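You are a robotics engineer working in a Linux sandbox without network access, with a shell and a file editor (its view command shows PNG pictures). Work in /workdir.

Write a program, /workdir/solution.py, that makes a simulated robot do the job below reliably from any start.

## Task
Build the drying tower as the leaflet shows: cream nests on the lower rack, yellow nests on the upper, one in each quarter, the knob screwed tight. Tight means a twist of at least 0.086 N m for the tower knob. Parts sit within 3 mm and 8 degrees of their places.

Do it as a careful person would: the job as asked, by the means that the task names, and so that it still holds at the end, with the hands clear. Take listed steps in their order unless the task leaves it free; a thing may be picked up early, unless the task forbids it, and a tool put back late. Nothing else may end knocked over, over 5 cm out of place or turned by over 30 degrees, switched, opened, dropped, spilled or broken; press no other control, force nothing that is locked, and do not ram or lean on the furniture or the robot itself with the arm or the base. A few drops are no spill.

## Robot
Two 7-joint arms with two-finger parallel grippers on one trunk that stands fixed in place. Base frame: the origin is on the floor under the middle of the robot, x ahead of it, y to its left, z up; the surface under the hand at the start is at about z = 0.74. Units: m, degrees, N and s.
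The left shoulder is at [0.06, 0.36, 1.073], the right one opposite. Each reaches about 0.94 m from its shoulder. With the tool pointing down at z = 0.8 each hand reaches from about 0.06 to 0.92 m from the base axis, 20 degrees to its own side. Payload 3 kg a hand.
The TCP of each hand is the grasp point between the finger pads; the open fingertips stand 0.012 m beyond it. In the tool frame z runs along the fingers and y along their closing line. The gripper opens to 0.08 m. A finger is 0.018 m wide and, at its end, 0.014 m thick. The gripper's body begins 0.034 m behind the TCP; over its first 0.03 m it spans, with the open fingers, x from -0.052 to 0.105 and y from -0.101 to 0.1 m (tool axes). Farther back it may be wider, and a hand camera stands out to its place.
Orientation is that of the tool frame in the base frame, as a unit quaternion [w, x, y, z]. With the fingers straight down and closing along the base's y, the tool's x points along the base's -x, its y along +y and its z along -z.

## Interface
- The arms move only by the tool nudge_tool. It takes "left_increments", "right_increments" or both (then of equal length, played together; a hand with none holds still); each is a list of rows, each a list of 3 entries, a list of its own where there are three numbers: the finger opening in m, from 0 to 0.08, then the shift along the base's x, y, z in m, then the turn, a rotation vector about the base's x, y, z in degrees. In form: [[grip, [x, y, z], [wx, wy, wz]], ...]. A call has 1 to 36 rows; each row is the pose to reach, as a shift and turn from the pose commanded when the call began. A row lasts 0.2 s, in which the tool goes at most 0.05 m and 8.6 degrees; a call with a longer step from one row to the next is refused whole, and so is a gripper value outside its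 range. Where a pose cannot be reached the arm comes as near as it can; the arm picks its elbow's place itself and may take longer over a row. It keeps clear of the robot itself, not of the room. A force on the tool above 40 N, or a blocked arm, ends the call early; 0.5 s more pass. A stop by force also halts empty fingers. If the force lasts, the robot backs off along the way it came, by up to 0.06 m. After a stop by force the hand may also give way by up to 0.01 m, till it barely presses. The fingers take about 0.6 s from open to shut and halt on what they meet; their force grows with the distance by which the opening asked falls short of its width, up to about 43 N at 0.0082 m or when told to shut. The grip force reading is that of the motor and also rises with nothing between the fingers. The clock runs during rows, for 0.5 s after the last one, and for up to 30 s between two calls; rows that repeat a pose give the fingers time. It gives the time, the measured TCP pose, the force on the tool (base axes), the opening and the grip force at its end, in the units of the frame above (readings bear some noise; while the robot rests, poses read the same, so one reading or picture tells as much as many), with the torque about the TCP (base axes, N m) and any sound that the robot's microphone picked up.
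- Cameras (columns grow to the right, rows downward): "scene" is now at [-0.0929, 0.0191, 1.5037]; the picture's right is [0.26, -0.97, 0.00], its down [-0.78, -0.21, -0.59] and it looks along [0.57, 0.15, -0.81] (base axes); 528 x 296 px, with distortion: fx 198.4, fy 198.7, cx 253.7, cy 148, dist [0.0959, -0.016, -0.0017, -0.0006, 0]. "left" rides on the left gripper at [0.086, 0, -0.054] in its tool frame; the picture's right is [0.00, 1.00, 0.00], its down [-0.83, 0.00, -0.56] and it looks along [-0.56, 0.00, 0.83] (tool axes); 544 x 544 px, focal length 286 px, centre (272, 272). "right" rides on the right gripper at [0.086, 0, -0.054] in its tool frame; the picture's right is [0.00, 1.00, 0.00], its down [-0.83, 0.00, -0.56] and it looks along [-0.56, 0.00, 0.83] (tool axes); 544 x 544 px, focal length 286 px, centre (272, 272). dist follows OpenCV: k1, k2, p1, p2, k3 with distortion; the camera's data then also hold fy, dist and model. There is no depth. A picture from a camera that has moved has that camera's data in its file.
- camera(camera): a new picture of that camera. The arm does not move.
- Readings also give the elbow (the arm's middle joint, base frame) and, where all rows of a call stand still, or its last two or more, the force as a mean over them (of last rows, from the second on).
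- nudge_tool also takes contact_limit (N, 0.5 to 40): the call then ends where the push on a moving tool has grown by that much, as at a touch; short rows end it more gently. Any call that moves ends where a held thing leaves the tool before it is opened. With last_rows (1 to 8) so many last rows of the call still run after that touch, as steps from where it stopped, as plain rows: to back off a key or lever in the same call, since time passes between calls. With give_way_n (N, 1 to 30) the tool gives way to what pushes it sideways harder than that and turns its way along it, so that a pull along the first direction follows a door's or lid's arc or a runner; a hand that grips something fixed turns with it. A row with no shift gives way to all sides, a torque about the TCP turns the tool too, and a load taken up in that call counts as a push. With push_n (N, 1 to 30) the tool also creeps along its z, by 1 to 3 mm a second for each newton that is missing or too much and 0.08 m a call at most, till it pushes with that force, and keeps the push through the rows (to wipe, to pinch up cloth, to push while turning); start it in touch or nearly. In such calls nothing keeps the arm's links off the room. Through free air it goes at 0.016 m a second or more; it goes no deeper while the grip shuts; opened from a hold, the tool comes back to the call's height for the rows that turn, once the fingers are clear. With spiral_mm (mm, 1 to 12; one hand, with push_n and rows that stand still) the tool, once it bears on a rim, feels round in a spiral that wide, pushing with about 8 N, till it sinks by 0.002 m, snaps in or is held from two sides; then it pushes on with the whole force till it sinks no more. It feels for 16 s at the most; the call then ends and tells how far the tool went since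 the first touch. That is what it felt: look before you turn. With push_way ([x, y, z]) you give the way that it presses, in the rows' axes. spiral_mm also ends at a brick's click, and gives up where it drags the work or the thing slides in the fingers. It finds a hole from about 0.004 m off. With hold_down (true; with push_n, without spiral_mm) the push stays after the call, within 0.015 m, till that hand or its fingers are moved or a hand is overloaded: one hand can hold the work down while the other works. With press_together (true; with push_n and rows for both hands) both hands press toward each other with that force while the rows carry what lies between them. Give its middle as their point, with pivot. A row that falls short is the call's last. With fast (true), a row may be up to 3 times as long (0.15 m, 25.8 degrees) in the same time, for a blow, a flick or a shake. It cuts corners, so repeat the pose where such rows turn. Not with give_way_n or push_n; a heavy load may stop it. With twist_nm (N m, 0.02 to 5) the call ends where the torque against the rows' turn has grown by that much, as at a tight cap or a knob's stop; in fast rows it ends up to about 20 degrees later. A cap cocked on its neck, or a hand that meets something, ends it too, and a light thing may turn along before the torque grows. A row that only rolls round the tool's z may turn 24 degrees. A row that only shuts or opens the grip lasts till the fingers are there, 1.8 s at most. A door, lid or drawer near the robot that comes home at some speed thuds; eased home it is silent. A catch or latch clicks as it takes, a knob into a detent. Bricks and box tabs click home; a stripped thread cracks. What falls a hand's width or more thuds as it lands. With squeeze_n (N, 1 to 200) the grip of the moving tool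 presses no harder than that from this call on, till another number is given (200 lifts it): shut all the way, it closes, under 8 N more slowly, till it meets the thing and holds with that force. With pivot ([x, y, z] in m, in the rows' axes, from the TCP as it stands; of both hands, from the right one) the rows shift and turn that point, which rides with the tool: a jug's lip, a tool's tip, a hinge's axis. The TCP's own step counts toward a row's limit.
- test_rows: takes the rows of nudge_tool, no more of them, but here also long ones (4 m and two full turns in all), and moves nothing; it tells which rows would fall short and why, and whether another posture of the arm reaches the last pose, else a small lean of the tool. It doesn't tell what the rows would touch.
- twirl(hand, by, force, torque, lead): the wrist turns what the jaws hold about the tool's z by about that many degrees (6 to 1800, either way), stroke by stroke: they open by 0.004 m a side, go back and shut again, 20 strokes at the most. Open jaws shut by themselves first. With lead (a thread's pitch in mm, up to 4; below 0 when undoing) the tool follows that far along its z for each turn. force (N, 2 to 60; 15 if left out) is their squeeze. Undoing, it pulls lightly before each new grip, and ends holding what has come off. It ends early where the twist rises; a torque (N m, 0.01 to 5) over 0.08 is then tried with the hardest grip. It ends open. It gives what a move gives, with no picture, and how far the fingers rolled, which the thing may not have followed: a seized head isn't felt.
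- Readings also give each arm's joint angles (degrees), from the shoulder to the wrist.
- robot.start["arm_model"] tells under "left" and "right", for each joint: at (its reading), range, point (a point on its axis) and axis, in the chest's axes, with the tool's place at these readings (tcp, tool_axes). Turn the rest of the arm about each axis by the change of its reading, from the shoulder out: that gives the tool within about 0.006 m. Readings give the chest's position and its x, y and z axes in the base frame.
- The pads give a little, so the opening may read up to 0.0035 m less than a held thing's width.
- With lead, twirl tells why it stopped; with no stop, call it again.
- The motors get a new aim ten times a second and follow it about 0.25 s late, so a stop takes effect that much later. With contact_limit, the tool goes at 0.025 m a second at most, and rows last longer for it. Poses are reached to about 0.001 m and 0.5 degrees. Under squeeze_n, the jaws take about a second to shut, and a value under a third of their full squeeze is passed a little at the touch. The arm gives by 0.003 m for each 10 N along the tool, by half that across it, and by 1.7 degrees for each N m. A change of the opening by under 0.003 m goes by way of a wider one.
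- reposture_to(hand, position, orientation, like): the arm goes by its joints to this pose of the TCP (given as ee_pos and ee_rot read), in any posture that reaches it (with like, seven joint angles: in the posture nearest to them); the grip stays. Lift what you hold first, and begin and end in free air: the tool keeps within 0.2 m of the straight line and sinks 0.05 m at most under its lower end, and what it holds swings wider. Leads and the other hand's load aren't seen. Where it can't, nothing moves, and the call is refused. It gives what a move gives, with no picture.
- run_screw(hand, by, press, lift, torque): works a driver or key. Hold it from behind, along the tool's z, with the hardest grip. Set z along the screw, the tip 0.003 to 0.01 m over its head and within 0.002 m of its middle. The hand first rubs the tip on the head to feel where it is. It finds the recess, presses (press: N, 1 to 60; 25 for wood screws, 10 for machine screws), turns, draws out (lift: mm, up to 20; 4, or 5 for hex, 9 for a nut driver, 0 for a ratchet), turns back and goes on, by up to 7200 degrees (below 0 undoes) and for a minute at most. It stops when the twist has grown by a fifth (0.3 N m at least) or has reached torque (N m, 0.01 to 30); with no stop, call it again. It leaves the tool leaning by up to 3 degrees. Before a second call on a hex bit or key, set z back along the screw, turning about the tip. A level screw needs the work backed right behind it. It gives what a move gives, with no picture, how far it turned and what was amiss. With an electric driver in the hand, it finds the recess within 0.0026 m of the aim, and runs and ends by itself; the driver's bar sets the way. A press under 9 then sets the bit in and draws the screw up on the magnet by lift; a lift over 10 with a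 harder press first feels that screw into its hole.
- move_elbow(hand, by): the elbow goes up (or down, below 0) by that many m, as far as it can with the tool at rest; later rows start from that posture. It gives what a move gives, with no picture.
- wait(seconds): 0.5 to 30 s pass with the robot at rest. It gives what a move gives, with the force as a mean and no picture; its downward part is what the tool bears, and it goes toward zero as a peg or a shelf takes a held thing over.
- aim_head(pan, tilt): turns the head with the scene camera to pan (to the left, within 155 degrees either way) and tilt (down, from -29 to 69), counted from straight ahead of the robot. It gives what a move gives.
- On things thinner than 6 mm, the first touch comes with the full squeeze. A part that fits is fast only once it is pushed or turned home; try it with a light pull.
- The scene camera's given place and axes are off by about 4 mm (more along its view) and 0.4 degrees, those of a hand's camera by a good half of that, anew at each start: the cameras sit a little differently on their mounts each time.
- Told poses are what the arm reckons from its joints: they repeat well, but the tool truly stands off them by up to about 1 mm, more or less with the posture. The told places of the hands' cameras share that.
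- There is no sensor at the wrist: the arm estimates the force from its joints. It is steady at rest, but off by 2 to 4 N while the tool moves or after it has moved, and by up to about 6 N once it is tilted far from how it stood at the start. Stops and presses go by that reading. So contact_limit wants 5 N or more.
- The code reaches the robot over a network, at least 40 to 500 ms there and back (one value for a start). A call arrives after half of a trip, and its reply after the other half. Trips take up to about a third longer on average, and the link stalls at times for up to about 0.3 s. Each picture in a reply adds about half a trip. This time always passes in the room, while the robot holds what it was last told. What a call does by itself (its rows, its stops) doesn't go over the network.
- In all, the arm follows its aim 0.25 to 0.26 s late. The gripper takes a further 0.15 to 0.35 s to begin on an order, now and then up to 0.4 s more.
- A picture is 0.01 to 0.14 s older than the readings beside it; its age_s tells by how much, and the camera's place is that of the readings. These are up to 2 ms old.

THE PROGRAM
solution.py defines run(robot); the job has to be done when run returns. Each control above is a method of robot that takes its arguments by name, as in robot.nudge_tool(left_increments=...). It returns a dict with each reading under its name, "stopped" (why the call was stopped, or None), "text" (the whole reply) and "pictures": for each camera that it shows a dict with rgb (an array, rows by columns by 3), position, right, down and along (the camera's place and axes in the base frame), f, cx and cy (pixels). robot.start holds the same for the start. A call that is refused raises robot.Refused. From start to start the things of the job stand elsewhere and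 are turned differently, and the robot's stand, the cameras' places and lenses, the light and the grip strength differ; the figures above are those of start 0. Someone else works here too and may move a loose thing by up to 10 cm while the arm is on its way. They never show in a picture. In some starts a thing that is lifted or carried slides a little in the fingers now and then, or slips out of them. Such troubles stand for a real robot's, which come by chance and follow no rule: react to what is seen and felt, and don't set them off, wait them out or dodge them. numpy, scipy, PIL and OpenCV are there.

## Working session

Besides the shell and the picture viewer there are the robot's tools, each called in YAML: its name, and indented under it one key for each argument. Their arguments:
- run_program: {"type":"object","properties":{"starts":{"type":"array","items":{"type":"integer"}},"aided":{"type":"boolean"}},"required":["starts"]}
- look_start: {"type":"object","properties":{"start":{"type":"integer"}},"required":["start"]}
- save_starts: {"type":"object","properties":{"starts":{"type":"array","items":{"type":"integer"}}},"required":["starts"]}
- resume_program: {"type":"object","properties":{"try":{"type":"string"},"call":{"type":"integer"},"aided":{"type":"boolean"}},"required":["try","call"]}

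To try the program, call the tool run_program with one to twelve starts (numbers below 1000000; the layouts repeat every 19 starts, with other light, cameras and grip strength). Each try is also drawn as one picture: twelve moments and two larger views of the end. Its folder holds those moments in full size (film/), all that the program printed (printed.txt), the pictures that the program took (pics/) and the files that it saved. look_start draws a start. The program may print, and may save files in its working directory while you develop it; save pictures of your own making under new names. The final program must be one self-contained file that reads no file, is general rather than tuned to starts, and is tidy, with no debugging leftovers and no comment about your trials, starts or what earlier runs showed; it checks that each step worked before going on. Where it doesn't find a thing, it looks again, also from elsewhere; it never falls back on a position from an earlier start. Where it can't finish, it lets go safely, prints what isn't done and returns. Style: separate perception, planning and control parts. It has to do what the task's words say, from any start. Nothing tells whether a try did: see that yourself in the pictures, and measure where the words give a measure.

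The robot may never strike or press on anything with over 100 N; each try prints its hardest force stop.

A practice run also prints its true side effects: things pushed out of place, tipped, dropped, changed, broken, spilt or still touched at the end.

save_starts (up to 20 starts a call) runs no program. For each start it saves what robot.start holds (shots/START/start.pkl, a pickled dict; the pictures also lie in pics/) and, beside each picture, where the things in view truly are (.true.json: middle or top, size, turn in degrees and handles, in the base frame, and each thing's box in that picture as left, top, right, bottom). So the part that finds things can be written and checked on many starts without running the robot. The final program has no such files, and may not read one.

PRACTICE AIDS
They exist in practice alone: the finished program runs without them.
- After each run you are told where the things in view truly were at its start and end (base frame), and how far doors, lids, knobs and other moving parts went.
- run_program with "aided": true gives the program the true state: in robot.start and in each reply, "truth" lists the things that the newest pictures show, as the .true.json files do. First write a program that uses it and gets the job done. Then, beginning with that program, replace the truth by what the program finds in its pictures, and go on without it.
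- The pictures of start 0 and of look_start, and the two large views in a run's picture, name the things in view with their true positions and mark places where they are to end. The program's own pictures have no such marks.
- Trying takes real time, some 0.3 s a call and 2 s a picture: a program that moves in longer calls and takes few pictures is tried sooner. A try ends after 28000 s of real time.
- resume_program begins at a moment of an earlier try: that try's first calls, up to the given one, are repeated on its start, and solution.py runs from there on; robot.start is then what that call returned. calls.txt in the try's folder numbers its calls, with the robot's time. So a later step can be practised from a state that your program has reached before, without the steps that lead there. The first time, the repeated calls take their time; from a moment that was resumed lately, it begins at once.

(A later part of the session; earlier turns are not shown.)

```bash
        print(f'The {kind.name} went {depth * 1000:.1f} mm down the rod.')
        held = arm.from_tool(arm.load)
        if depth < 0.008 or (kind is RACK and depth > 0.03 and not rod_shows(held, arm.look())):
            arm.rise(max(depth, 0) + 0.02)
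            raise Trouble(f'the {kind.name} missed the rod')
        arm.open(kind.opening)
        arm.rise(ROD_TIP + 0.04 - arm.pose[2])
        target = replace(seat(world, kind, yaw), rot=turn(held.yaw))
        moves = np.vstack([level_moves(kind), [0, 0, 0.01, 0, 0, 0]]) if kind is RACK else np.eye(6)[[2]] / 100
        sighting = fit(target, arm.look(), [world.rod] if kind is RACK else [], moves)
        print(f'seated {sighting.part.pos - target.pos} {sighting.match}')
        if not sighting.good or abs(sighting.part.pos[2] - target.pos[2]) > 0.004:
            raise Trouble(f'the {kind.name} is not seated')
        world.tower.append(replace(target, rot=sighting.part.rot))

    def screw_on(self, arm, yaw):
        world = self.world
        depth = self.meet_rod(arm, yaw, 0.008)
        print(f'The knob went {depth * 1000:.1f} mm down the rod.')
        tight = any(arm.twirl(1080, TIGHT_TWIST) for _ in range(6))
        arm.open(KNOB.opening)
        arm.rise(HOVER)
        target = seat(world, KNOB, yaw)
        view = arm.look()
        self.locate_tower(view)
        sighting = fit(seat(world, KNOB, yaw), view, moves=np.eye(6)[[2]] / 100)
        print(f'seated {sighting.part.pos - target.pos} {sighting.match} {tight}')
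        if not (tight and sighting.good and abs(sighting.part.pos[2] - target.pos[2]) < 0.003):
            raise Trouble('the knob is not screwed home')
        world.tower.append(target)

    # ---- The order of things ----

    def make_room(self):
        """Does one thing that the next rack has to wait for. Returns False if there is none."""
        world = self.world
        site = choose_site(world) if len(world.tower) == 1 else world.deck.xy
        for part in in_the_way(world, site):
            option = best(grasp(world, part, hand) for hand in SIDE)
            if option:
                print(f'Moving a {part.kind.name} aside.')
                self.set_down(self.pick(part, option), site, list(SIDE))
                return True
        if apart(site, world.deck.pos) > 0:
            print('Moving the foot to where both hands can work on it.')
            self.move_foot(site)
            return True
        return False

    def step(self):
        world, kind = self.world, self.world.next_kind
        if kind is RACK and self.make_room():
            return
        part, option = next_grasp(world)
        if part is None:
            raise Trouble(f'no {kind.name} can be reached')
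        ahead = placing(world, kind, option.hand) if kind is RACK else None
        if ahead:       # a rack in the hand hides the tower, so the hand looks at it first
            arm = self.take_turn(option.hand)
            arm.opening = kind.opening
            self.travel(arm, raised(ahead.pose, ROD_TIP + 0.03 - ahead.pose[2]))
            self.locate_tower(arm.look())
        arm = self.pick(part, option)
        place = ahead or placing(world, kind, arm.hand, arm.pose[3])
        if place is None or option.pose[4] != 0:
            print(f'Bringing a {kind.name} nearer.')
            self.set_down(arm, world.deck.xy, [hand for hand in SIDE if placing(world, kind, hand)] or list(SIDE))
        elif kind in NESTS:
            self.lay_nest(arm, place.pose[3])
        elif kind is KNOB:
            self.screw_on(arm, place.pose[3])
        else:
            self.slide_on(arm, place.pose[3])

    def let_go(self):
        """Sets down what a hand still holds, and takes both hands out of the way."""
        for arm in sorted(self.arms.values(), key=lambda arm: arm.pose[2]):
            if arm.load is not None and arm.load.kind is not FOOT:
                self.set_down(arm, self.world.deck.xy, list(SIDE))
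            if arm.opening == 0:
                arm.open(min(arm.width + 0.02, WIDE_OPEN))
            if arm.pose[2] < ROD_TIP + 0.03:
                arm.rise(ROD_TIP + 0.04 - arm.pose[2])
            self.park(arm)

    def build(self):
        troubles, views = 0, self.calibrate()
        fresh = False
        for _ in range(MAX_STEPS):
            try:
                if not fresh:
                    if views is None:
                        self.let_go()
                    first, views = views, None
                    self.survey(first)
                    fresh = True
                if self.world.next_kind is None:
                    return
                self.step()
            except Trouble as trouble:
                print(f'Trouble: {trouble}.')
                troubles, fresh = troubles + 1, False
                if troubles > MAX_TROUBLES:
                    return


def run(robot):
    builder = Builder(robot)
    builder.build()
    builder.let_go()
    left = [kind.name for kind in LEAFLET_ORDER[len(builder.world.tower):]]
    print(f'Not done: {", ".join(left)}.' if left else 'The tower is built and its knob is tight.')
E
python3 - <<'E'
s=open('/workdir/src/1_perception.py').read()
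s=s.replace("for sighting in sorted(sightings, key=lambda s: 0.3 * s.distance - s.match - 0.3 * s.seen):","for sighting in sorted(sightings, key=quality, reverse=True):")
s=s.replace("def level_moves(","def quality(sighting):\n    return sighting.match + 0.3 * sighting.seen - 0.3 * sighting.distance\n\n\ndef level_moves(")
open('/workdir/src/1_perception.py','w').write(s)
E
cat > dev/wrap.py <<'E'


# ---------------- development wrapper ----------------
import pickle as _pk, builtins as _b, time as _t, traceback as _tb
_LOG = []; _STATE = {'t': 0, 'n': 0}
def print(*a):
    with open('log.txt', 'a') as f: _b.print('[%d %.0fs]' % (_STATE['n'], _STATE['t']), *a, file=f)
class _Rec:
    def __init__(s, robot): s._r = robot; s.start = robot.start; s.Refused = robot.Refused; s._keep('start', {}, robot.start)
    def _keep(s, name, kw, r):
        q = {k: v for k, v in r.items() if k != 'pictures'}
        q['pictures'] = {c: {k: v for k, v in p.items() if k != 'rgb'} for c, p in (r.get('pictures') or {}).items()}
        _LOG.append((name, kw, q)); _STATE['n'] = len(_LOG) - 1; _STATE['t'] = r.get('time_s', _STATE['t'])
        if r.get('stopped') and 'as much as was asked' not in r['stopped']: print('STOPPED', name, r['stopped'])
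    def __getattr__(s, name):
        def call(**kw):
            r = getattr(s._r, name)(**kw); s._keep(name, kw, r); return r
        return call
_run = run
def run(robot):
    t0 = _t.process_time()
    try: _run(_Rec(robot))
    except Exception: print(_tb.format_exc())
    finally: _pk.dump(_LOG, open('calls.pkl', 'wb'))
    L = open('log.txt').read().splitlines()
    _b.print('troubles', sum('Trouble:' in l for l in L), '|', L[-1][:150], '| cpu %.0f' % (_t.process_time() - t0))
E
cat > dev/mk.sh <<'E'
#!/bin/bash
cd /workdir; cat src/[0-4]_*.py > solution.py; [ "$1" = dev ] && cat dev/wrap.py $2 >> solution.py; python3 -c "import solution" && wc -l solution.py
E
chmod +x dev/mk.sh; dev/mk.sh dev
cat > dev/t_plan.py <<'E'
exec(open('dev/t_perc.py').read().split("if __name__")[0]); exec(open('src/2_planning.py').read())
cal=pickle.load(open('dev/cal007.pkl','rb'))
for s in cal:
    L={h:Lens(*cal[s][h]) for h in cal[s]}
    V=[load(f'runs/007_start{s}/s{h}{k}.pkl',L) for h in 'LR' for k in (0,1,3,5)]
    w=World(); P=find_loose(V,{k:k.count for k in KINDS},[]); w.tower=[p for p in P if p.kind is FOOT]; w.loose=[p for p in P if p.kind is not FOOT]; w.room=Room(V,w.parts)
    t=time.time(); site=choose_site(w); B=in_the_way(w,site)
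    print(s,w.deck.xy.round(3),site.round(3),[(p.kind.name,p.xy.round(2)) for p in B],'%.1fs'%(time.time()-t),[calibration_pose(w.room,h).round(2) for h in SIDE])
    for p in w.loose:
        o=best(grasp(w,p,h) for h in SIDE)
        if not o or o.gap<.012 or o.pose[4]: print('   ',p.kind.name,p.xy.round(3),o and (o.hand,o.pose[3:].round(),round(o.gap,3)))
E
python3 dev/t_plan.py
```

```text
1408 solution.py
5 [0.789 0.087] [0.66 0.04] [('spacer', array([0.63, 0.1 ])), ('yellow nest', array([0.65, 0.04]))] 0.1s [array([0.6 , 0.34, 0.91, 0.  , 0.  ]), array([ 0.63, -0.17,  0.91,  0.  ,  0.  ])]
    yellow nest [ 0.82  -0.148] ('right', array([210., -12.]), np.float64(0.027))
10 [0.629 0.184] [0.59 0.13] [('yellow nest', array([0.58, 0.02]))] 0.1s [array([0.57, 0.46, 0.91, 0.  , 0.  ]), array([ 0.57, -0.08,  0.91,  0.  ,  0.  ])]
    cream nest [0.766 0.02 ] ('left', array([-50.,  12.]), np.float64(0.02))
15 [0.726 0.097] [0.63 0.08] [('spacer', array([0.59, 0.05]))] 0.1s [array([0.57, 0.25, 0.91, 0.  , 0.  ]), array([ 0.57, -0.14,  0.91,  0.  ,  0.  ])]
    yellow nest [ 0.869 -0.155] ('right', array([190., -35.]), np.float64(0.013))
23 [0.652 0.088] [0.63 0.08] [] 0.1s [array([0.54, 0.16, 0.91, 0.  , 0.  ]), array([ 0.48, -0.05,  0.91,  0.  ,  0.  ])]
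27 [0.63  0.001] [0.63  0.001] [('cream nest', array([ 0.77, -0.03]))] 0.0s [array([0.63, 0.28, 0.91, 0.  , 0.  ]), array([ 0.63, -0.23,  0.91,  0.  ,  0.  ])]
    cream nest [ 0.774 -0.027] ('right', array([40., 12.]), np.float64(0.021))
    yellow nest [ 0.905 -0.299] ('right', array([190., -35.]), np.float64(0.027))
33 [0.591 0.155] [0.59 0.13] [] 0.1s [array([0.54, 0.16, 0.91, 0.  , 0.  ]), array([ 0.51, -0.08,  0.91,  0.  ,  0.  ])]
    cream nest [ 0.751 -0.018] ('left', array([-30.,  12.]), np.float64(0.022))
```

```bash
cd /workdir && ls && wc -l src/* dev/* 2>/dev/null | tail -30 && cat src/0_head.py && cat src/1_perception.py
```

```text
dev
pics
runs
shots
solution.py
src
start0
  106 src/0_head.py
  395 src/1_perception.py
  410 src/2_planning.py
  123 src/3_control.py
  348 src/4_job.py
   31 dev/base.py
   52 dev/base2.py
   63 dev/cal0.py
   25 dev/cal007.pkl
    1 dev/cal0L.npy
   39 dev/cal1.py
    2 dev/mk.sh
   14 dev/mont.py
   22 dev/ov.py
   57 dev/stats.py
   33 dev/t_perc.py
   11 dev/t_plan.py
    9 dev/t_shade.py
   44 dev/t_shape.py
   41 dev/t_shape2.py
   21 dev/t_survey.py
   26 dev/wrap.py
 1873 total
"""Builds the drying tower: foot, rack, four cream nests, spacer, rack, four yellow nests, knob.

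The file has five parts: the kit, perception, planning, control and the job itself.
Lengths are in metres and angles in degrees, in the robot's base frame unless noted.
"""
from dataclasses import dataclass, field, replace
from itertools import combinations, product

import cv2
import numpy as np
from scipy.optimize import least_squares
from scipy.spatial.transform import Rotation

# ======================================================================================
# The kit
# ======================================================================================

TABLE = 0.74
UP = np.array([0.0, 0.0, 1.0])


@dataclass(frozen=True, eq=False)
class Kind:
    """A sort of part: how it looks and how it is gripped."""
    name: str
    count: int
    body: tuple       # stacked cylinders as (radius, bottom, top) over the part's underside
    grip_z: float     # height of the TCP over the underside
    width: float      # between the shut fingers
    opening: float    # of the fingers on their way down
    squeeze: float    # N

    @property
    def radius(self):
        return max(r for r, _, _ in self.body)

    @property
    def height(self):
        return max(top for _, _, top in self.body)


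FOOT = Kind('foot', 1, ((0.070, 0.0025, 0.016), (0.062, 0.0, 0.024)), 0.086, 0.010, 0.050, 35)
RACK = Kind('rack', 2, ((0.090, 0.0, 0.020),), 0.020, 0.027, 0.050, 25)
CREAM = Kind('cream nest', 4, ((0.0255, 0.004, 0.0135), (0.023, 0.0, 0.016)), 0.0155, 0.050, 0.068, 3.5)
YELLOW = replace(CREAM, name='yellow nest')
SPACER = Kind('spacer', 1, ((0.0128, 0.0, 0.034),), 0.033, 0.025, 0.046, 15)
KNOB = Kind('knob', 1, ((0.0103, 0.0, 0.017), (0.017, 0.017, 0.0295), (0.0126, 0.017, 0.034)),
            0.026, 0.0335, 0.054, 15)
ROD = Kind('rod', 0, ((0.005, 0.024, 0.111),), 0, 0, 0, 0)      # fixed in the foot
KINDS = (FOOT, RACK, CREAM, YELLOW, SPACER, KNOB)
NESTS = (CREAM, YELLOW)
LEAFLET_ORDER = (FOOT, RACK, *[CREAM] * 4, SPACER, RACK, *[YELLOW] * 4, KNOB)

ROD_TIP = TABLE + ROD.height
THREAD_PITCH_MM = 1.25
TIGHT_TWIST = 0.14            # N m: well over what counts as tight, and under what turns the whole tower
RACK_INSIDE, RACK_FLOOR, HUB_RADIUS = 0.0844, 0.0045, 0.0145
SPOKE_HALF_WIDTH, SPOKE_TOP = 0.0025, 0.0105
NEST_CIRCLE = 0.0525          # the leaflet has the nests this far out, midway between two spokes


@dataclass(eq=False)
class Part:
    """A part with the place of its underside's middle and its orientation."""
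    kind: Kind
    pos: np.ndarray
    rot: Rotation = field(default_factory=Rotation.identity)

    @property
    def xy(self):
        return self.pos[:2]

    @property
    def yaw(self):
        return yaw_of(self.rot.apply([1, 0, 0]))

    @property
    def tilt(self):
        return np.degrees(np.arccos(np.clip(self.rot.apply(UP)[2], -1, 1)))


def turn(yaw):
    return Rotation.from_euler('z', yaw, degrees=True)


def heading(yaw):
    return np.array([np.cos(np.radians(yaw)), np.sin(np.radians(yaw))])


def yaw_of(vector):
    return np.degrees(np.arctan2(vector[1], vector[0]))


def wrap(angle, period=360):
    return (angle + period / 2) % period - period / 2


def apart(a, b):
    """Level distance between points, or arrays of them."""
    return np.linalg.norm(np.asarray(a)[..., :2] - np.asarray(b)[..., :2], axis=-1)


def at_height(xy, z):
    return np.array([xy[0], xy[1], z])


# ======================================================================================
# Perception
# ======================================================================================

def ramp(value, zero, one):
    return np.clip((value - zero) / (one - zero), 0, 1)


# How much a pixel looks like each part, from log(red/green) and log(blue/green) counted from
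# the table's paint. A rack is known by its mesh.
COLOURS = {
    FOOT: lambda r, b: ramp(r, 0.17, 0.37) * ramp(r, 0.85, 0.70) * ramp(b, -0.55, -0.35) * ramp(b, 0.30, 0.18),
    RACK: lambda r, b: ramp(r + b, 0.50, 1.00) * ramp(r, 0.40, 0.55) * ramp(r - b, 1.10, 0.90),
    CREAM: lambda r, b: ramp(r, 0.12, 0.21) * ramp(r, 0.42, 0.30) * ramp(b, -0.26, -0.14) * ramp(b, 0.20, 0.10),
    YELLOW: lambda r, b: ramp(b, -0.45, -0.95) * ramp(r, 0.15, 0.30),
    SPACER: lambda r, b: ramp(b, -0.12, -0.32) * ramp(r, 0.28, 0.10),
    KNOB: lambda r, b: ramp(r, 0.55, 0.85) * ramp(r - b, 0.60, 0.85) * ramp(b, -0.40, -0.20),
    'table': lambda r, b: ramp(r, 0.20, 0.12) * ramp(r, -0.25, -0.15) * ramp(np.abs(b), 0.22, 0.14),
}

AREA_CORNER, AREA_SIZE = np.array([0.15, -0.65]), np.array([0.95, 1.45])      # where the hands can work


@dataclass
class Lens:
    """What is learnt about one hand camera: its shift and turn on the mount, and its colour cast."""
    mount: np.ndarray = field(default_factory=lambda: np.zeros(6))
    paint: np.ndarray = field(default_factory=lambda: np.zeros(2))


class View:
    """One picture of a hand camera, with its geometry."""

    def __init__(self, picture, lens, tcp, opening):
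        self.lens, self.tcp = lens, tcp
        self.focal = float(picture['f'])
        self.centre = np.array([picture['cx'], picture['cy']]) - 0.5
        self.told_origin = np.array(picture['position'], float)
        axes = np.array([picture['right'], picture['down'], picture['along']], float).T
        self.told_axes = Rotation.from_matrix(axes).as_matrix()
        rgb = np.asarray(picture['rgb'], np.float32)[..., :3]
        self.light = np.log(rgb.sum(2) + 12)
        logs = np.log(cv2.GaussianBlur(rgb, (0, 0), 0.9) + 3)
        self.chroma = logs[..., [0, 2]] - logs[..., [1]]
        self.chroma[rgb[..., :2].min(2) >= 245] = (0.08, -0.22)      # overexposed: of all parts only cream gets so bright
        rows, columns = np.indices(self.light.shape)
        down, side = (rows - self.centre[1]) / self.focal, np.abs(columns - self.centre[0]) / self.focal
        between_fingers = side < (opening / 2 - 0.004) / 0.108
        self.clear = (down < 0.22) | (between_fingers & (down < 0.70))
        self.shades = {}
        self.set_mount(lens.mount)

    def set_mount(self, mount, sway=np.zeros(6)):
        """Places the camera; sway is a shift and turn of the whole hand from its told pose."""
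        lean = Rotation.from_rotvec(sway[3:]).as_matrix()
        self.axes = lean @ self.told_axes @ Rotation.from_rotvec(mount[3:]).as_matrix()
        self.origin = self.tcp + sway[:3] + lean @ (self.told_origin + self.told_axes @ mount[:3] - self.tcp)

    def shade(self, colour):
        if colour not in self.shades:
            red, blue = np.moveaxis(self.chroma - self.lens.paint, 2, 0)
            self.shades[colour] = COLOURS[colour](red, blue).astype(np.float32)
        return self.shades[colour]

    def small_parts(self):
        """Where nests, spacer or knob are, any of which may hide a rack."""
        if 'small' not in self.shades:
            blobs = (sum(self.shade(kind) for kind in (CREAM, YELLOW, SPACER, KNOB)) > 0.6).astype(np.uint8)
            self.shades['small'] = cv2.dilate(cv2.morphologyEx(blobs, cv2.MORPH_OPEN, disc(5)), disc(2)) > 0
        return self.shades['small']

    def project(self, points):
        local = (points - self.origin) @ self.axes
        return local[..., :2] / np.maximum(local[..., 2:], 1e-3) * self.focal + self.centre

    def rays(self, pixels):
        flat = (pixels - self.centre) / self.focal
        return np.concatenate([flat, np.ones_like(flat[..., :1])], -1) @ self.axes.T

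    def on_table(self, pixels):
        rays = self.rays(pixels)
        return self.origin + rays * (TABLE - self.origin[2]) / rays[..., 2:]

    def sample(self, image, points):
        """The image's values at a grid of points in space; zero outside the picture."""
        pixels = self.project(points).astype(np.float32)
        return cv2.remap(image.astype(np.float32), pixels[..., 0], pixels[..., 1], cv2.INTER_LINEAR)


def level_grid(corner, size, cell, z):
    """Points of a level grid, indexed [x, y]."""
    x, y = np.meshgrid(*(c + np.arange(0, s, cell) for c, s in zip(corner, size)), indexing='ij')
    return np.dstack([x, y, np.full_like(x, z)])


def disc(radius):
    return cv2.getStructuringElement(cv2.MORPH_ELLIPSE, (2 * round(radius) + 1,) * 2)


# ---- Camera calibration from the table's own pattern ----

def measure_paint(views):
    chroma = np.concatenate([view.chroma[view.clear][::7] for view in views])
    return np.median(chroma[(chroma[:, 0] < 0) & (np.abs(chroma[:, 1] + 0.25) < 0.3)], axis=0)


def table_matches(views):
    """Pixels that show the same speck of the table top, for each pair of views."""
    corner, cell = views[0].tcp[:2] - 0.3, 0.001
    grid = level_grid(corner, (0.6, 0.6), cell, TABLE)
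    plans = []
    for view in views:
        light = view.sample(view.light, grid)
        specks = cv2.GaussianBlur(light, (0, 0), 1.2) - cv2.GaussianBlur(light, (0, 0), 6)
        bare = (view.sample(view.shade('table') * view.clear, grid) > 0.5).astype(np.uint8)
        bare = cv2.erode(cv2.morphologyEx(bare, cv2.MORPH_CLOSE, disc(6)), disc(14))
        plans.append((np.clip(128 + 600 * specks, 0, 255).astype(np.uint8), bare))
    matches = []
    for i, j in combinations(range(len(views)), 2):
        (first, bare_first), (second, bare_second) = plans[i], plans[j]
        start = cv2.goodFeaturesToTrack(first, 60, 0.01, 12, mask=bare_first & bare_second, blockSize=9)
        if start is None:
            continue
        there, found, _ = cv2.calcOpticalFlowPyrLK(first, second, start, None, maxLevel=2)
        back, returned, _ = cv2.calcOpticalFlowPyrLK(second, first, there, None, maxLevel=2)
        good = (found & returned).ravel().astype(bool) & (apart(back, start).ravel() < 0.3)
        spots = [np.c_[corner + p[good, 0, ::-1] * cell, np.full(good.sum(), TABLE)] for p in (start, there)]
        matches.append((i, j, views[i].project(spots[0]), views[j].project(spots[1])))
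    return matches


def calibrate(views):
    """Sets the lens that these views share. Returns the median miss of the matches, in pixels."""
    lens = views[0].lens
    lens.paint = measure_paint(views)
    stand = [next(k for k, other in enumerate(views) if np.linalg.norm(other.tcp - view.tcp) < 0.01)
             for view in views]
    spread = np.r_[[0.004] * 3, [0.006] * 3, np.tile([0.0006] * 3 + [0.003] * 3, max(stand) + 1)]
    errors = np.zeros(len(spread))

    def misses(errors):
        values = (errors * spread).reshape(-1, 6)
        for view, k in zip(views, stand):
            view.set_mount(values[0], values[1 + k])
        return np.concatenate([(views[j].project(views[i].on_table(a)) - b).ravel() for i, j, a, b in matches])

    def residuals(errors):
        scaled = misses(errors) / tolerance
        return np.r_[0.4 * np.sign(scaled) * np.sqrt(np.log1p(scaled ** 2)), errors]

    for view in views:
        view.shades.clear()
    for tolerance in (2.0, 0.5, 0.3):
        matches = table_matches(views)
        if sum(len(match[2]) for match in matches) < 40:
            return np.inf
        errors = least_squares(residuals, errors, max_nfev=20).x
        miss = np.median(np.abs(misses(errors)))
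    lens.mount = (errors * spread)[:6]
    for view in views:
        view.set_mount(lens.mount)
    return miss


# ---- Parts: their outlines along the camera's rays, and fitting these to a picture ----

def crossings(part, view, rays):
    """A function that gives where the rays cross a given height, in the part's own frame."""
    axes = part.rot.as_matrix()
    origin, rays = (view.origin - part.pos) @ axes, rays @ axes
    slope = rays[:, :2] / np.where(np.abs(rays[:, 2:]) < 1e-6, 1e-6, rays[:, 2:])
    return lambda z: origin[:2] + slope * (z - origin[2])


def off_cylinder(cross, radius, bottom, top):
    """By how much each ray misses a cylinder; negative where it hits."""
    a, run = cross(bottom), cross(top) - cross(bottom)
    along = np.clip(-(a * run).sum(1) / ((run * run).sum(1) + 1e-12), 0, 1)
    return np.hypot(*(a + along[:, None] * run).T) - radius


def off_body(part, view, rays):
    cross = crossings(part, view, rays)
    return np.min([off_cylinder(cross, *cylinder) for cylinder in part.kind.body], axis=0)


def off_colour(part, view, rays):
    """By how much each ray misses what is seen of the part in its own colour."""
    if part.kind is not RACK:
        return off_body(part, view, rays)
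    cross = crossings(part, view, rays)
    low, high = cross(RACK_FLOOR), cross(SPOKE_TOP)
    off_spokes = np.maximum(np.minimum(low, high), -np.maximum(low, high)).min(1) - SPOKE_HALF_WIDTH
    return np.max([np.hypot(*low.T) - RACK_INSIDE, np.hypot(*cross(RACK.height).T) - RACK_INSIDE,
                   -off_cylinder(cross, HUB_RADIUS, RACK_FLOOR, RACK.height), -off_spokes], axis=0)


@dataclass
class Patch:
    """The usable pixels round a part."""
    rays: np.ndarray
    colour: np.ndarray
    table: np.ndarray
    seen: float       # share of the part that is in the picture and not hidden


def patch_round(part, view, covers):
    reach = part.kind.radius + 0.015
    box = part.rot.apply(list(product((-reach, reach), (-reach, reach), (0, part.kind.height)))) + part.pos
    corners = np.clip(view.project(box), -300, 850)
    low, high = corners.min(0).astype(int), corners.max(0).astype(int) + 1
    step = max(1, int(np.sqrt(np.prod(high - low) / 15000)))
    pixels = np.mgrid[low[0]:high[0]:step, low[1]:high[1]:step].reshape(2, -1).T
    rays = view.rays(pixels)
    inside = np.clip(pixels, 0, np.array(view.clear.shape[::-1]) - 1)
    index = inside[:, 1], inside[:, 0]
    usable = (inside == pixels).all(1) & view.clear[index]
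    for cover in covers:
        usable &= off_body(cover, view, rays) > 0.003
    body = off_body(part, view, rays) < 0
    seen = (body & usable).sum() / max(body.sum(), 1)
    if part.kind is RACK:
        usable &= ~view.small_parts()[index]
    return Patch(rays[usable], view.shade(part.kind)[index][usable], view.shade('table')[index][usable], seen)


@dataclass
class Sighting:
    part: Part
    match: float      # 1 where the colour fills the outline and ends at it
    seen: float
    on_table: float   # share of table top round the outline
    distance: float

    @property
    def good(self):
        return self.match > 0.72 and self.seen > 0.3


def quality(sighting):
    return sighting.match + 0.3 * sighting.seen - 0.3 * sighting.distance


def level_moves(kind):
    """The ways that a standing part can be off: rows of a shift and a rotation vector."""
    return np.diag([0.01, 0.01, 0, 0, 0, 0.15])[[0, 1, 5] if kind is RACK else [0, 1]]


def moved(part, change):
    return Part(part.kind, part.pos + change[:3], Rotation.from_rotvec(change[3:]) * part.rot)


def fit(part, view, covers=(), moves=None):
    """Moves a guess till its outline fits the picture. Covers are parts that may hide it."""
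    moves = level_moves(part.kind) if moves is None else moves
    guess, amounts = part, np.zeros(len(moves))
    distance = np.linalg.norm(part.pos - view.origin)
    pixel = distance / view.focal
    for blur in (0.003, 0.0015, max(0.0005, pixel)):
        patch = patch_round(part, view, covers)
        near = np.flatnonzero(np.abs(off_colour(part, view, patch.rays)) < 4 * blur)
        if len(near) < 30:
            return Sighting(part, 0, 0, 0, distance)
        near = near[::len(near) // 3000 + 1]

        def residuals(amounts):
            off = off_colour(moved(guess, amounts @ moves), view, patch.rays[near])
            return np.r_[0.5 - 0.5 * np.tanh(off / blur) - patch.colour[near], 0.5 * amounts]

        amounts = least_squares(residuals, amounts, loss='soft_l1', f_scale=0.3, xtol=1e-3, max_nfev=15).x
        part = moved(guess, amounts @ moves)
    off, edge = off_colour(part, view, patch.rays), max(0.001, pixel)
    outline = off_body(part, view, patch.rays)
    match = share(patch.colour, (off < -edge) & (off > -0.008)) - share(patch.colour, (off > edge) & (off < 0.004 + edge))
    return Sighting(part, match, patch.seen, share(patch.table, (outline > 0.003) & (outline < 0.012)), distance)


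def share(values, where):
    return values[where].mean() if where.any() else 0.0


def rod_shows(rack, view):
    """Whether the rod stands out of a held rack's hub, hiding the mesh behind it."""
    heights = RACK.height + np.linspace(0.006, 0.011, 6)
    points = rack.pos + np.outer(heights, rack.rot.apply(UP))
    return view.sample(view.shade(RACK), points[None]).mean() < 0.4


def spoke_yaw(view, pos):
    """The direction of a rack's spokes, within a quarter turn."""
    angles, radii = np.meshgrid(np.radians(np.arange(360)), np.arange(0.022, 0.07, 0.002))
    ring = pos + np.dstack([radii * np.cos(angles), radii * np.sin(angles), np.full_like(radii, 0.007)])
    wood = view.sample((1 - view.shade(RACK)) * view.clear * ~view.small_parts(), ring).reshape(-1, 90).sum(0)
    return int(np.argmax(sum(np.roll(wood, k) for k in range(-3, 4))))


def detect(kind, view, base=TABLE, covers=()):
    """All sightings of such parts that stand at the height base."""
    cell = 0.0025
    grid = level_grid(AREA_CORNER, AREA_SIZE, cell, base + kind.height / 2)
    colour = view.sample(view.shade(kind) * view.clear, grid)
    inner, outer = disc(kind.radius / cell), disc(kind.radius / cell * 1.4)
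    within, whole = (cv2.filter2D(colour, -1, kernel.astype(np.float32), borderType=cv2.BORDER_CONSTANT)
                     for kernel in (inner, outer))
    score = within / inner.sum() - (whole - within) / (outer.sum() - inner.sum())
    sightings = []
    for _ in range(kind.count + 3):
        peak = np.unravel_index(np.argmax(score), score.shape)
        if score[peak] < 0.3:
            break
        score[apart(grid, grid[peak]) < 1.5 * kind.radius + 0.005] = 0
        pos = at_height(grid[peak], base)
        sighting = fit(Part(kind, pos, turn(spoke_yaw(view, pos) if kind is RACK else 0)), view, covers)
        if sighting.good:
            sightings.append(sighting)
    return sightings


def find_loose(views, wanted, tower):
    """The best supported parts on the table, as many of each kind as wanted."""
    sightings = [sighting for kind, count in wanted.items() if count for view in views
                 for sighting in detect(kind, view, covers=tower) if sighting.on_table > 0.3]
    found = []
    for sighting in sorted(sightings, key=quality, reverse=True):
        part = sighting.part
        if (sum(other.kind is part.kind for other in found) < wanted[part.kind] and
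                all(apart(part.pos, other.pos) > part.kind.radius + min(other.kind.radius, 0.07) - 0.015
                    for other in found + tower)):
            found.append(part)
    return found


# ---- Everything else on and round the table ----

def accounted_for(view, parts):
    """The pixels that show the table top or one of these parts."""
    pixels = np.indices(view.clear.shape)[::-1, ::2, ::2].reshape(2, -1).T
    rays = view.rays(pixels)
    known = np.zeros(len(rays), bool)
    for part in parts:
        known |= off_body(part, view, rays) < 0.006
    size = view.clear.shape[::-1]
    known = cv2.resize(known.reshape(size[1] // 2, -1).astype(np.uint8), size, interpolation=cv2.INTER_NEAREST)
    return ((known > 0) | (view.shade('table') > 0.5)) & view.clear


class Room:
    """Free space, in level slices: what a camera has seen the table through, and all above that."""
    CELL, STEP, LEVELS = 0.005, 0.02, 15

    def __init__(self, views, parts):
        masks = [accounted_for(view, parts) for view in views]
        self.grid = level_grid(AREA_CORNER, AREA_SIZE, self.CELL, TABLE)
        free = np.zeros(self.grid.shape[:2], np.uint8)
        self.slices = []
        for level in range(self.LEVELS):
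            for view, mask in zip(views, masks):
                free |= view.sample(mask, self.grid + UP * level * self.STEP) > 0.5
            free = cv2.morphologyEx(cv2.morphologyEx(free, cv2.MORPH_CLOSE, disc(2)), cv2.MORPH_OPEN, disc(3))
            if level == 0:
                self.bare = self.depth(free)
                free |= self.overhang(free)
            self.slices.append(self.depth(free))
        self.slices = np.array(self.slices + [np.ones(free.shape)])

    def overhang(self, top):
        """The cells that a hand may hang over: a strip round the table, and all on the robot's side."""
        if not top.any():
            return top
        table = cv2.fillConvexPoly(np.zeros_like(top), cv2.convexHull(cv2.findNonZero(top)), 1)
        near_edge = np.median(top.argmax(0)[top.any(0)])
        depth = self.depth(table)
        return ((depth < 0.015) & (depth > -0.05)) | (np.arange(len(top)) < near_edge + 3)[:, None]

    def depth(self, inside):
        """How far each cell is inside a region; negative outside."""
        inner, outer = (cv2.distanceTransform(mask, cv2.DIST_L2, 5) for mask in (inside, 1 - inside))
        return np.where(inside, inner - 0.5, 0.5 - outer) * self.CELL

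    def cell(self, points):
        index = np.rint((points[..., :2] - AREA_CORNER) / self.CELL).astype(int)
        return tuple(np.moveaxis(np.clip(index, 0, np.array(self.bare.shape) - 1), -1, 0))

    def gap(self, points):
        level = np.clip((points[..., 2] - TABLE) // self.STEP, 0, self.LEVELS).astype(int)
        return self.slices[(level, *self.cell(points))]

    def strangers(self, view, parts, xy, reach):
        """Whether the picture shows an unknown thing near a place, where the table was bare."""
        grid = level_grid(xy - reach, (2 * reach, 2 * reach), 0.002, TABLE)
        unknown = view.sample(view.clear & ~accounted_for(view, parts), grid) > 0.5
        unknown &= (self.bare[self.cell(grid)] > 0.015) & (apart(grid, xy) < reach)
        return cv2.erode(unknown.astype(np.uint8), disc(5), borderValue=0).any()
```

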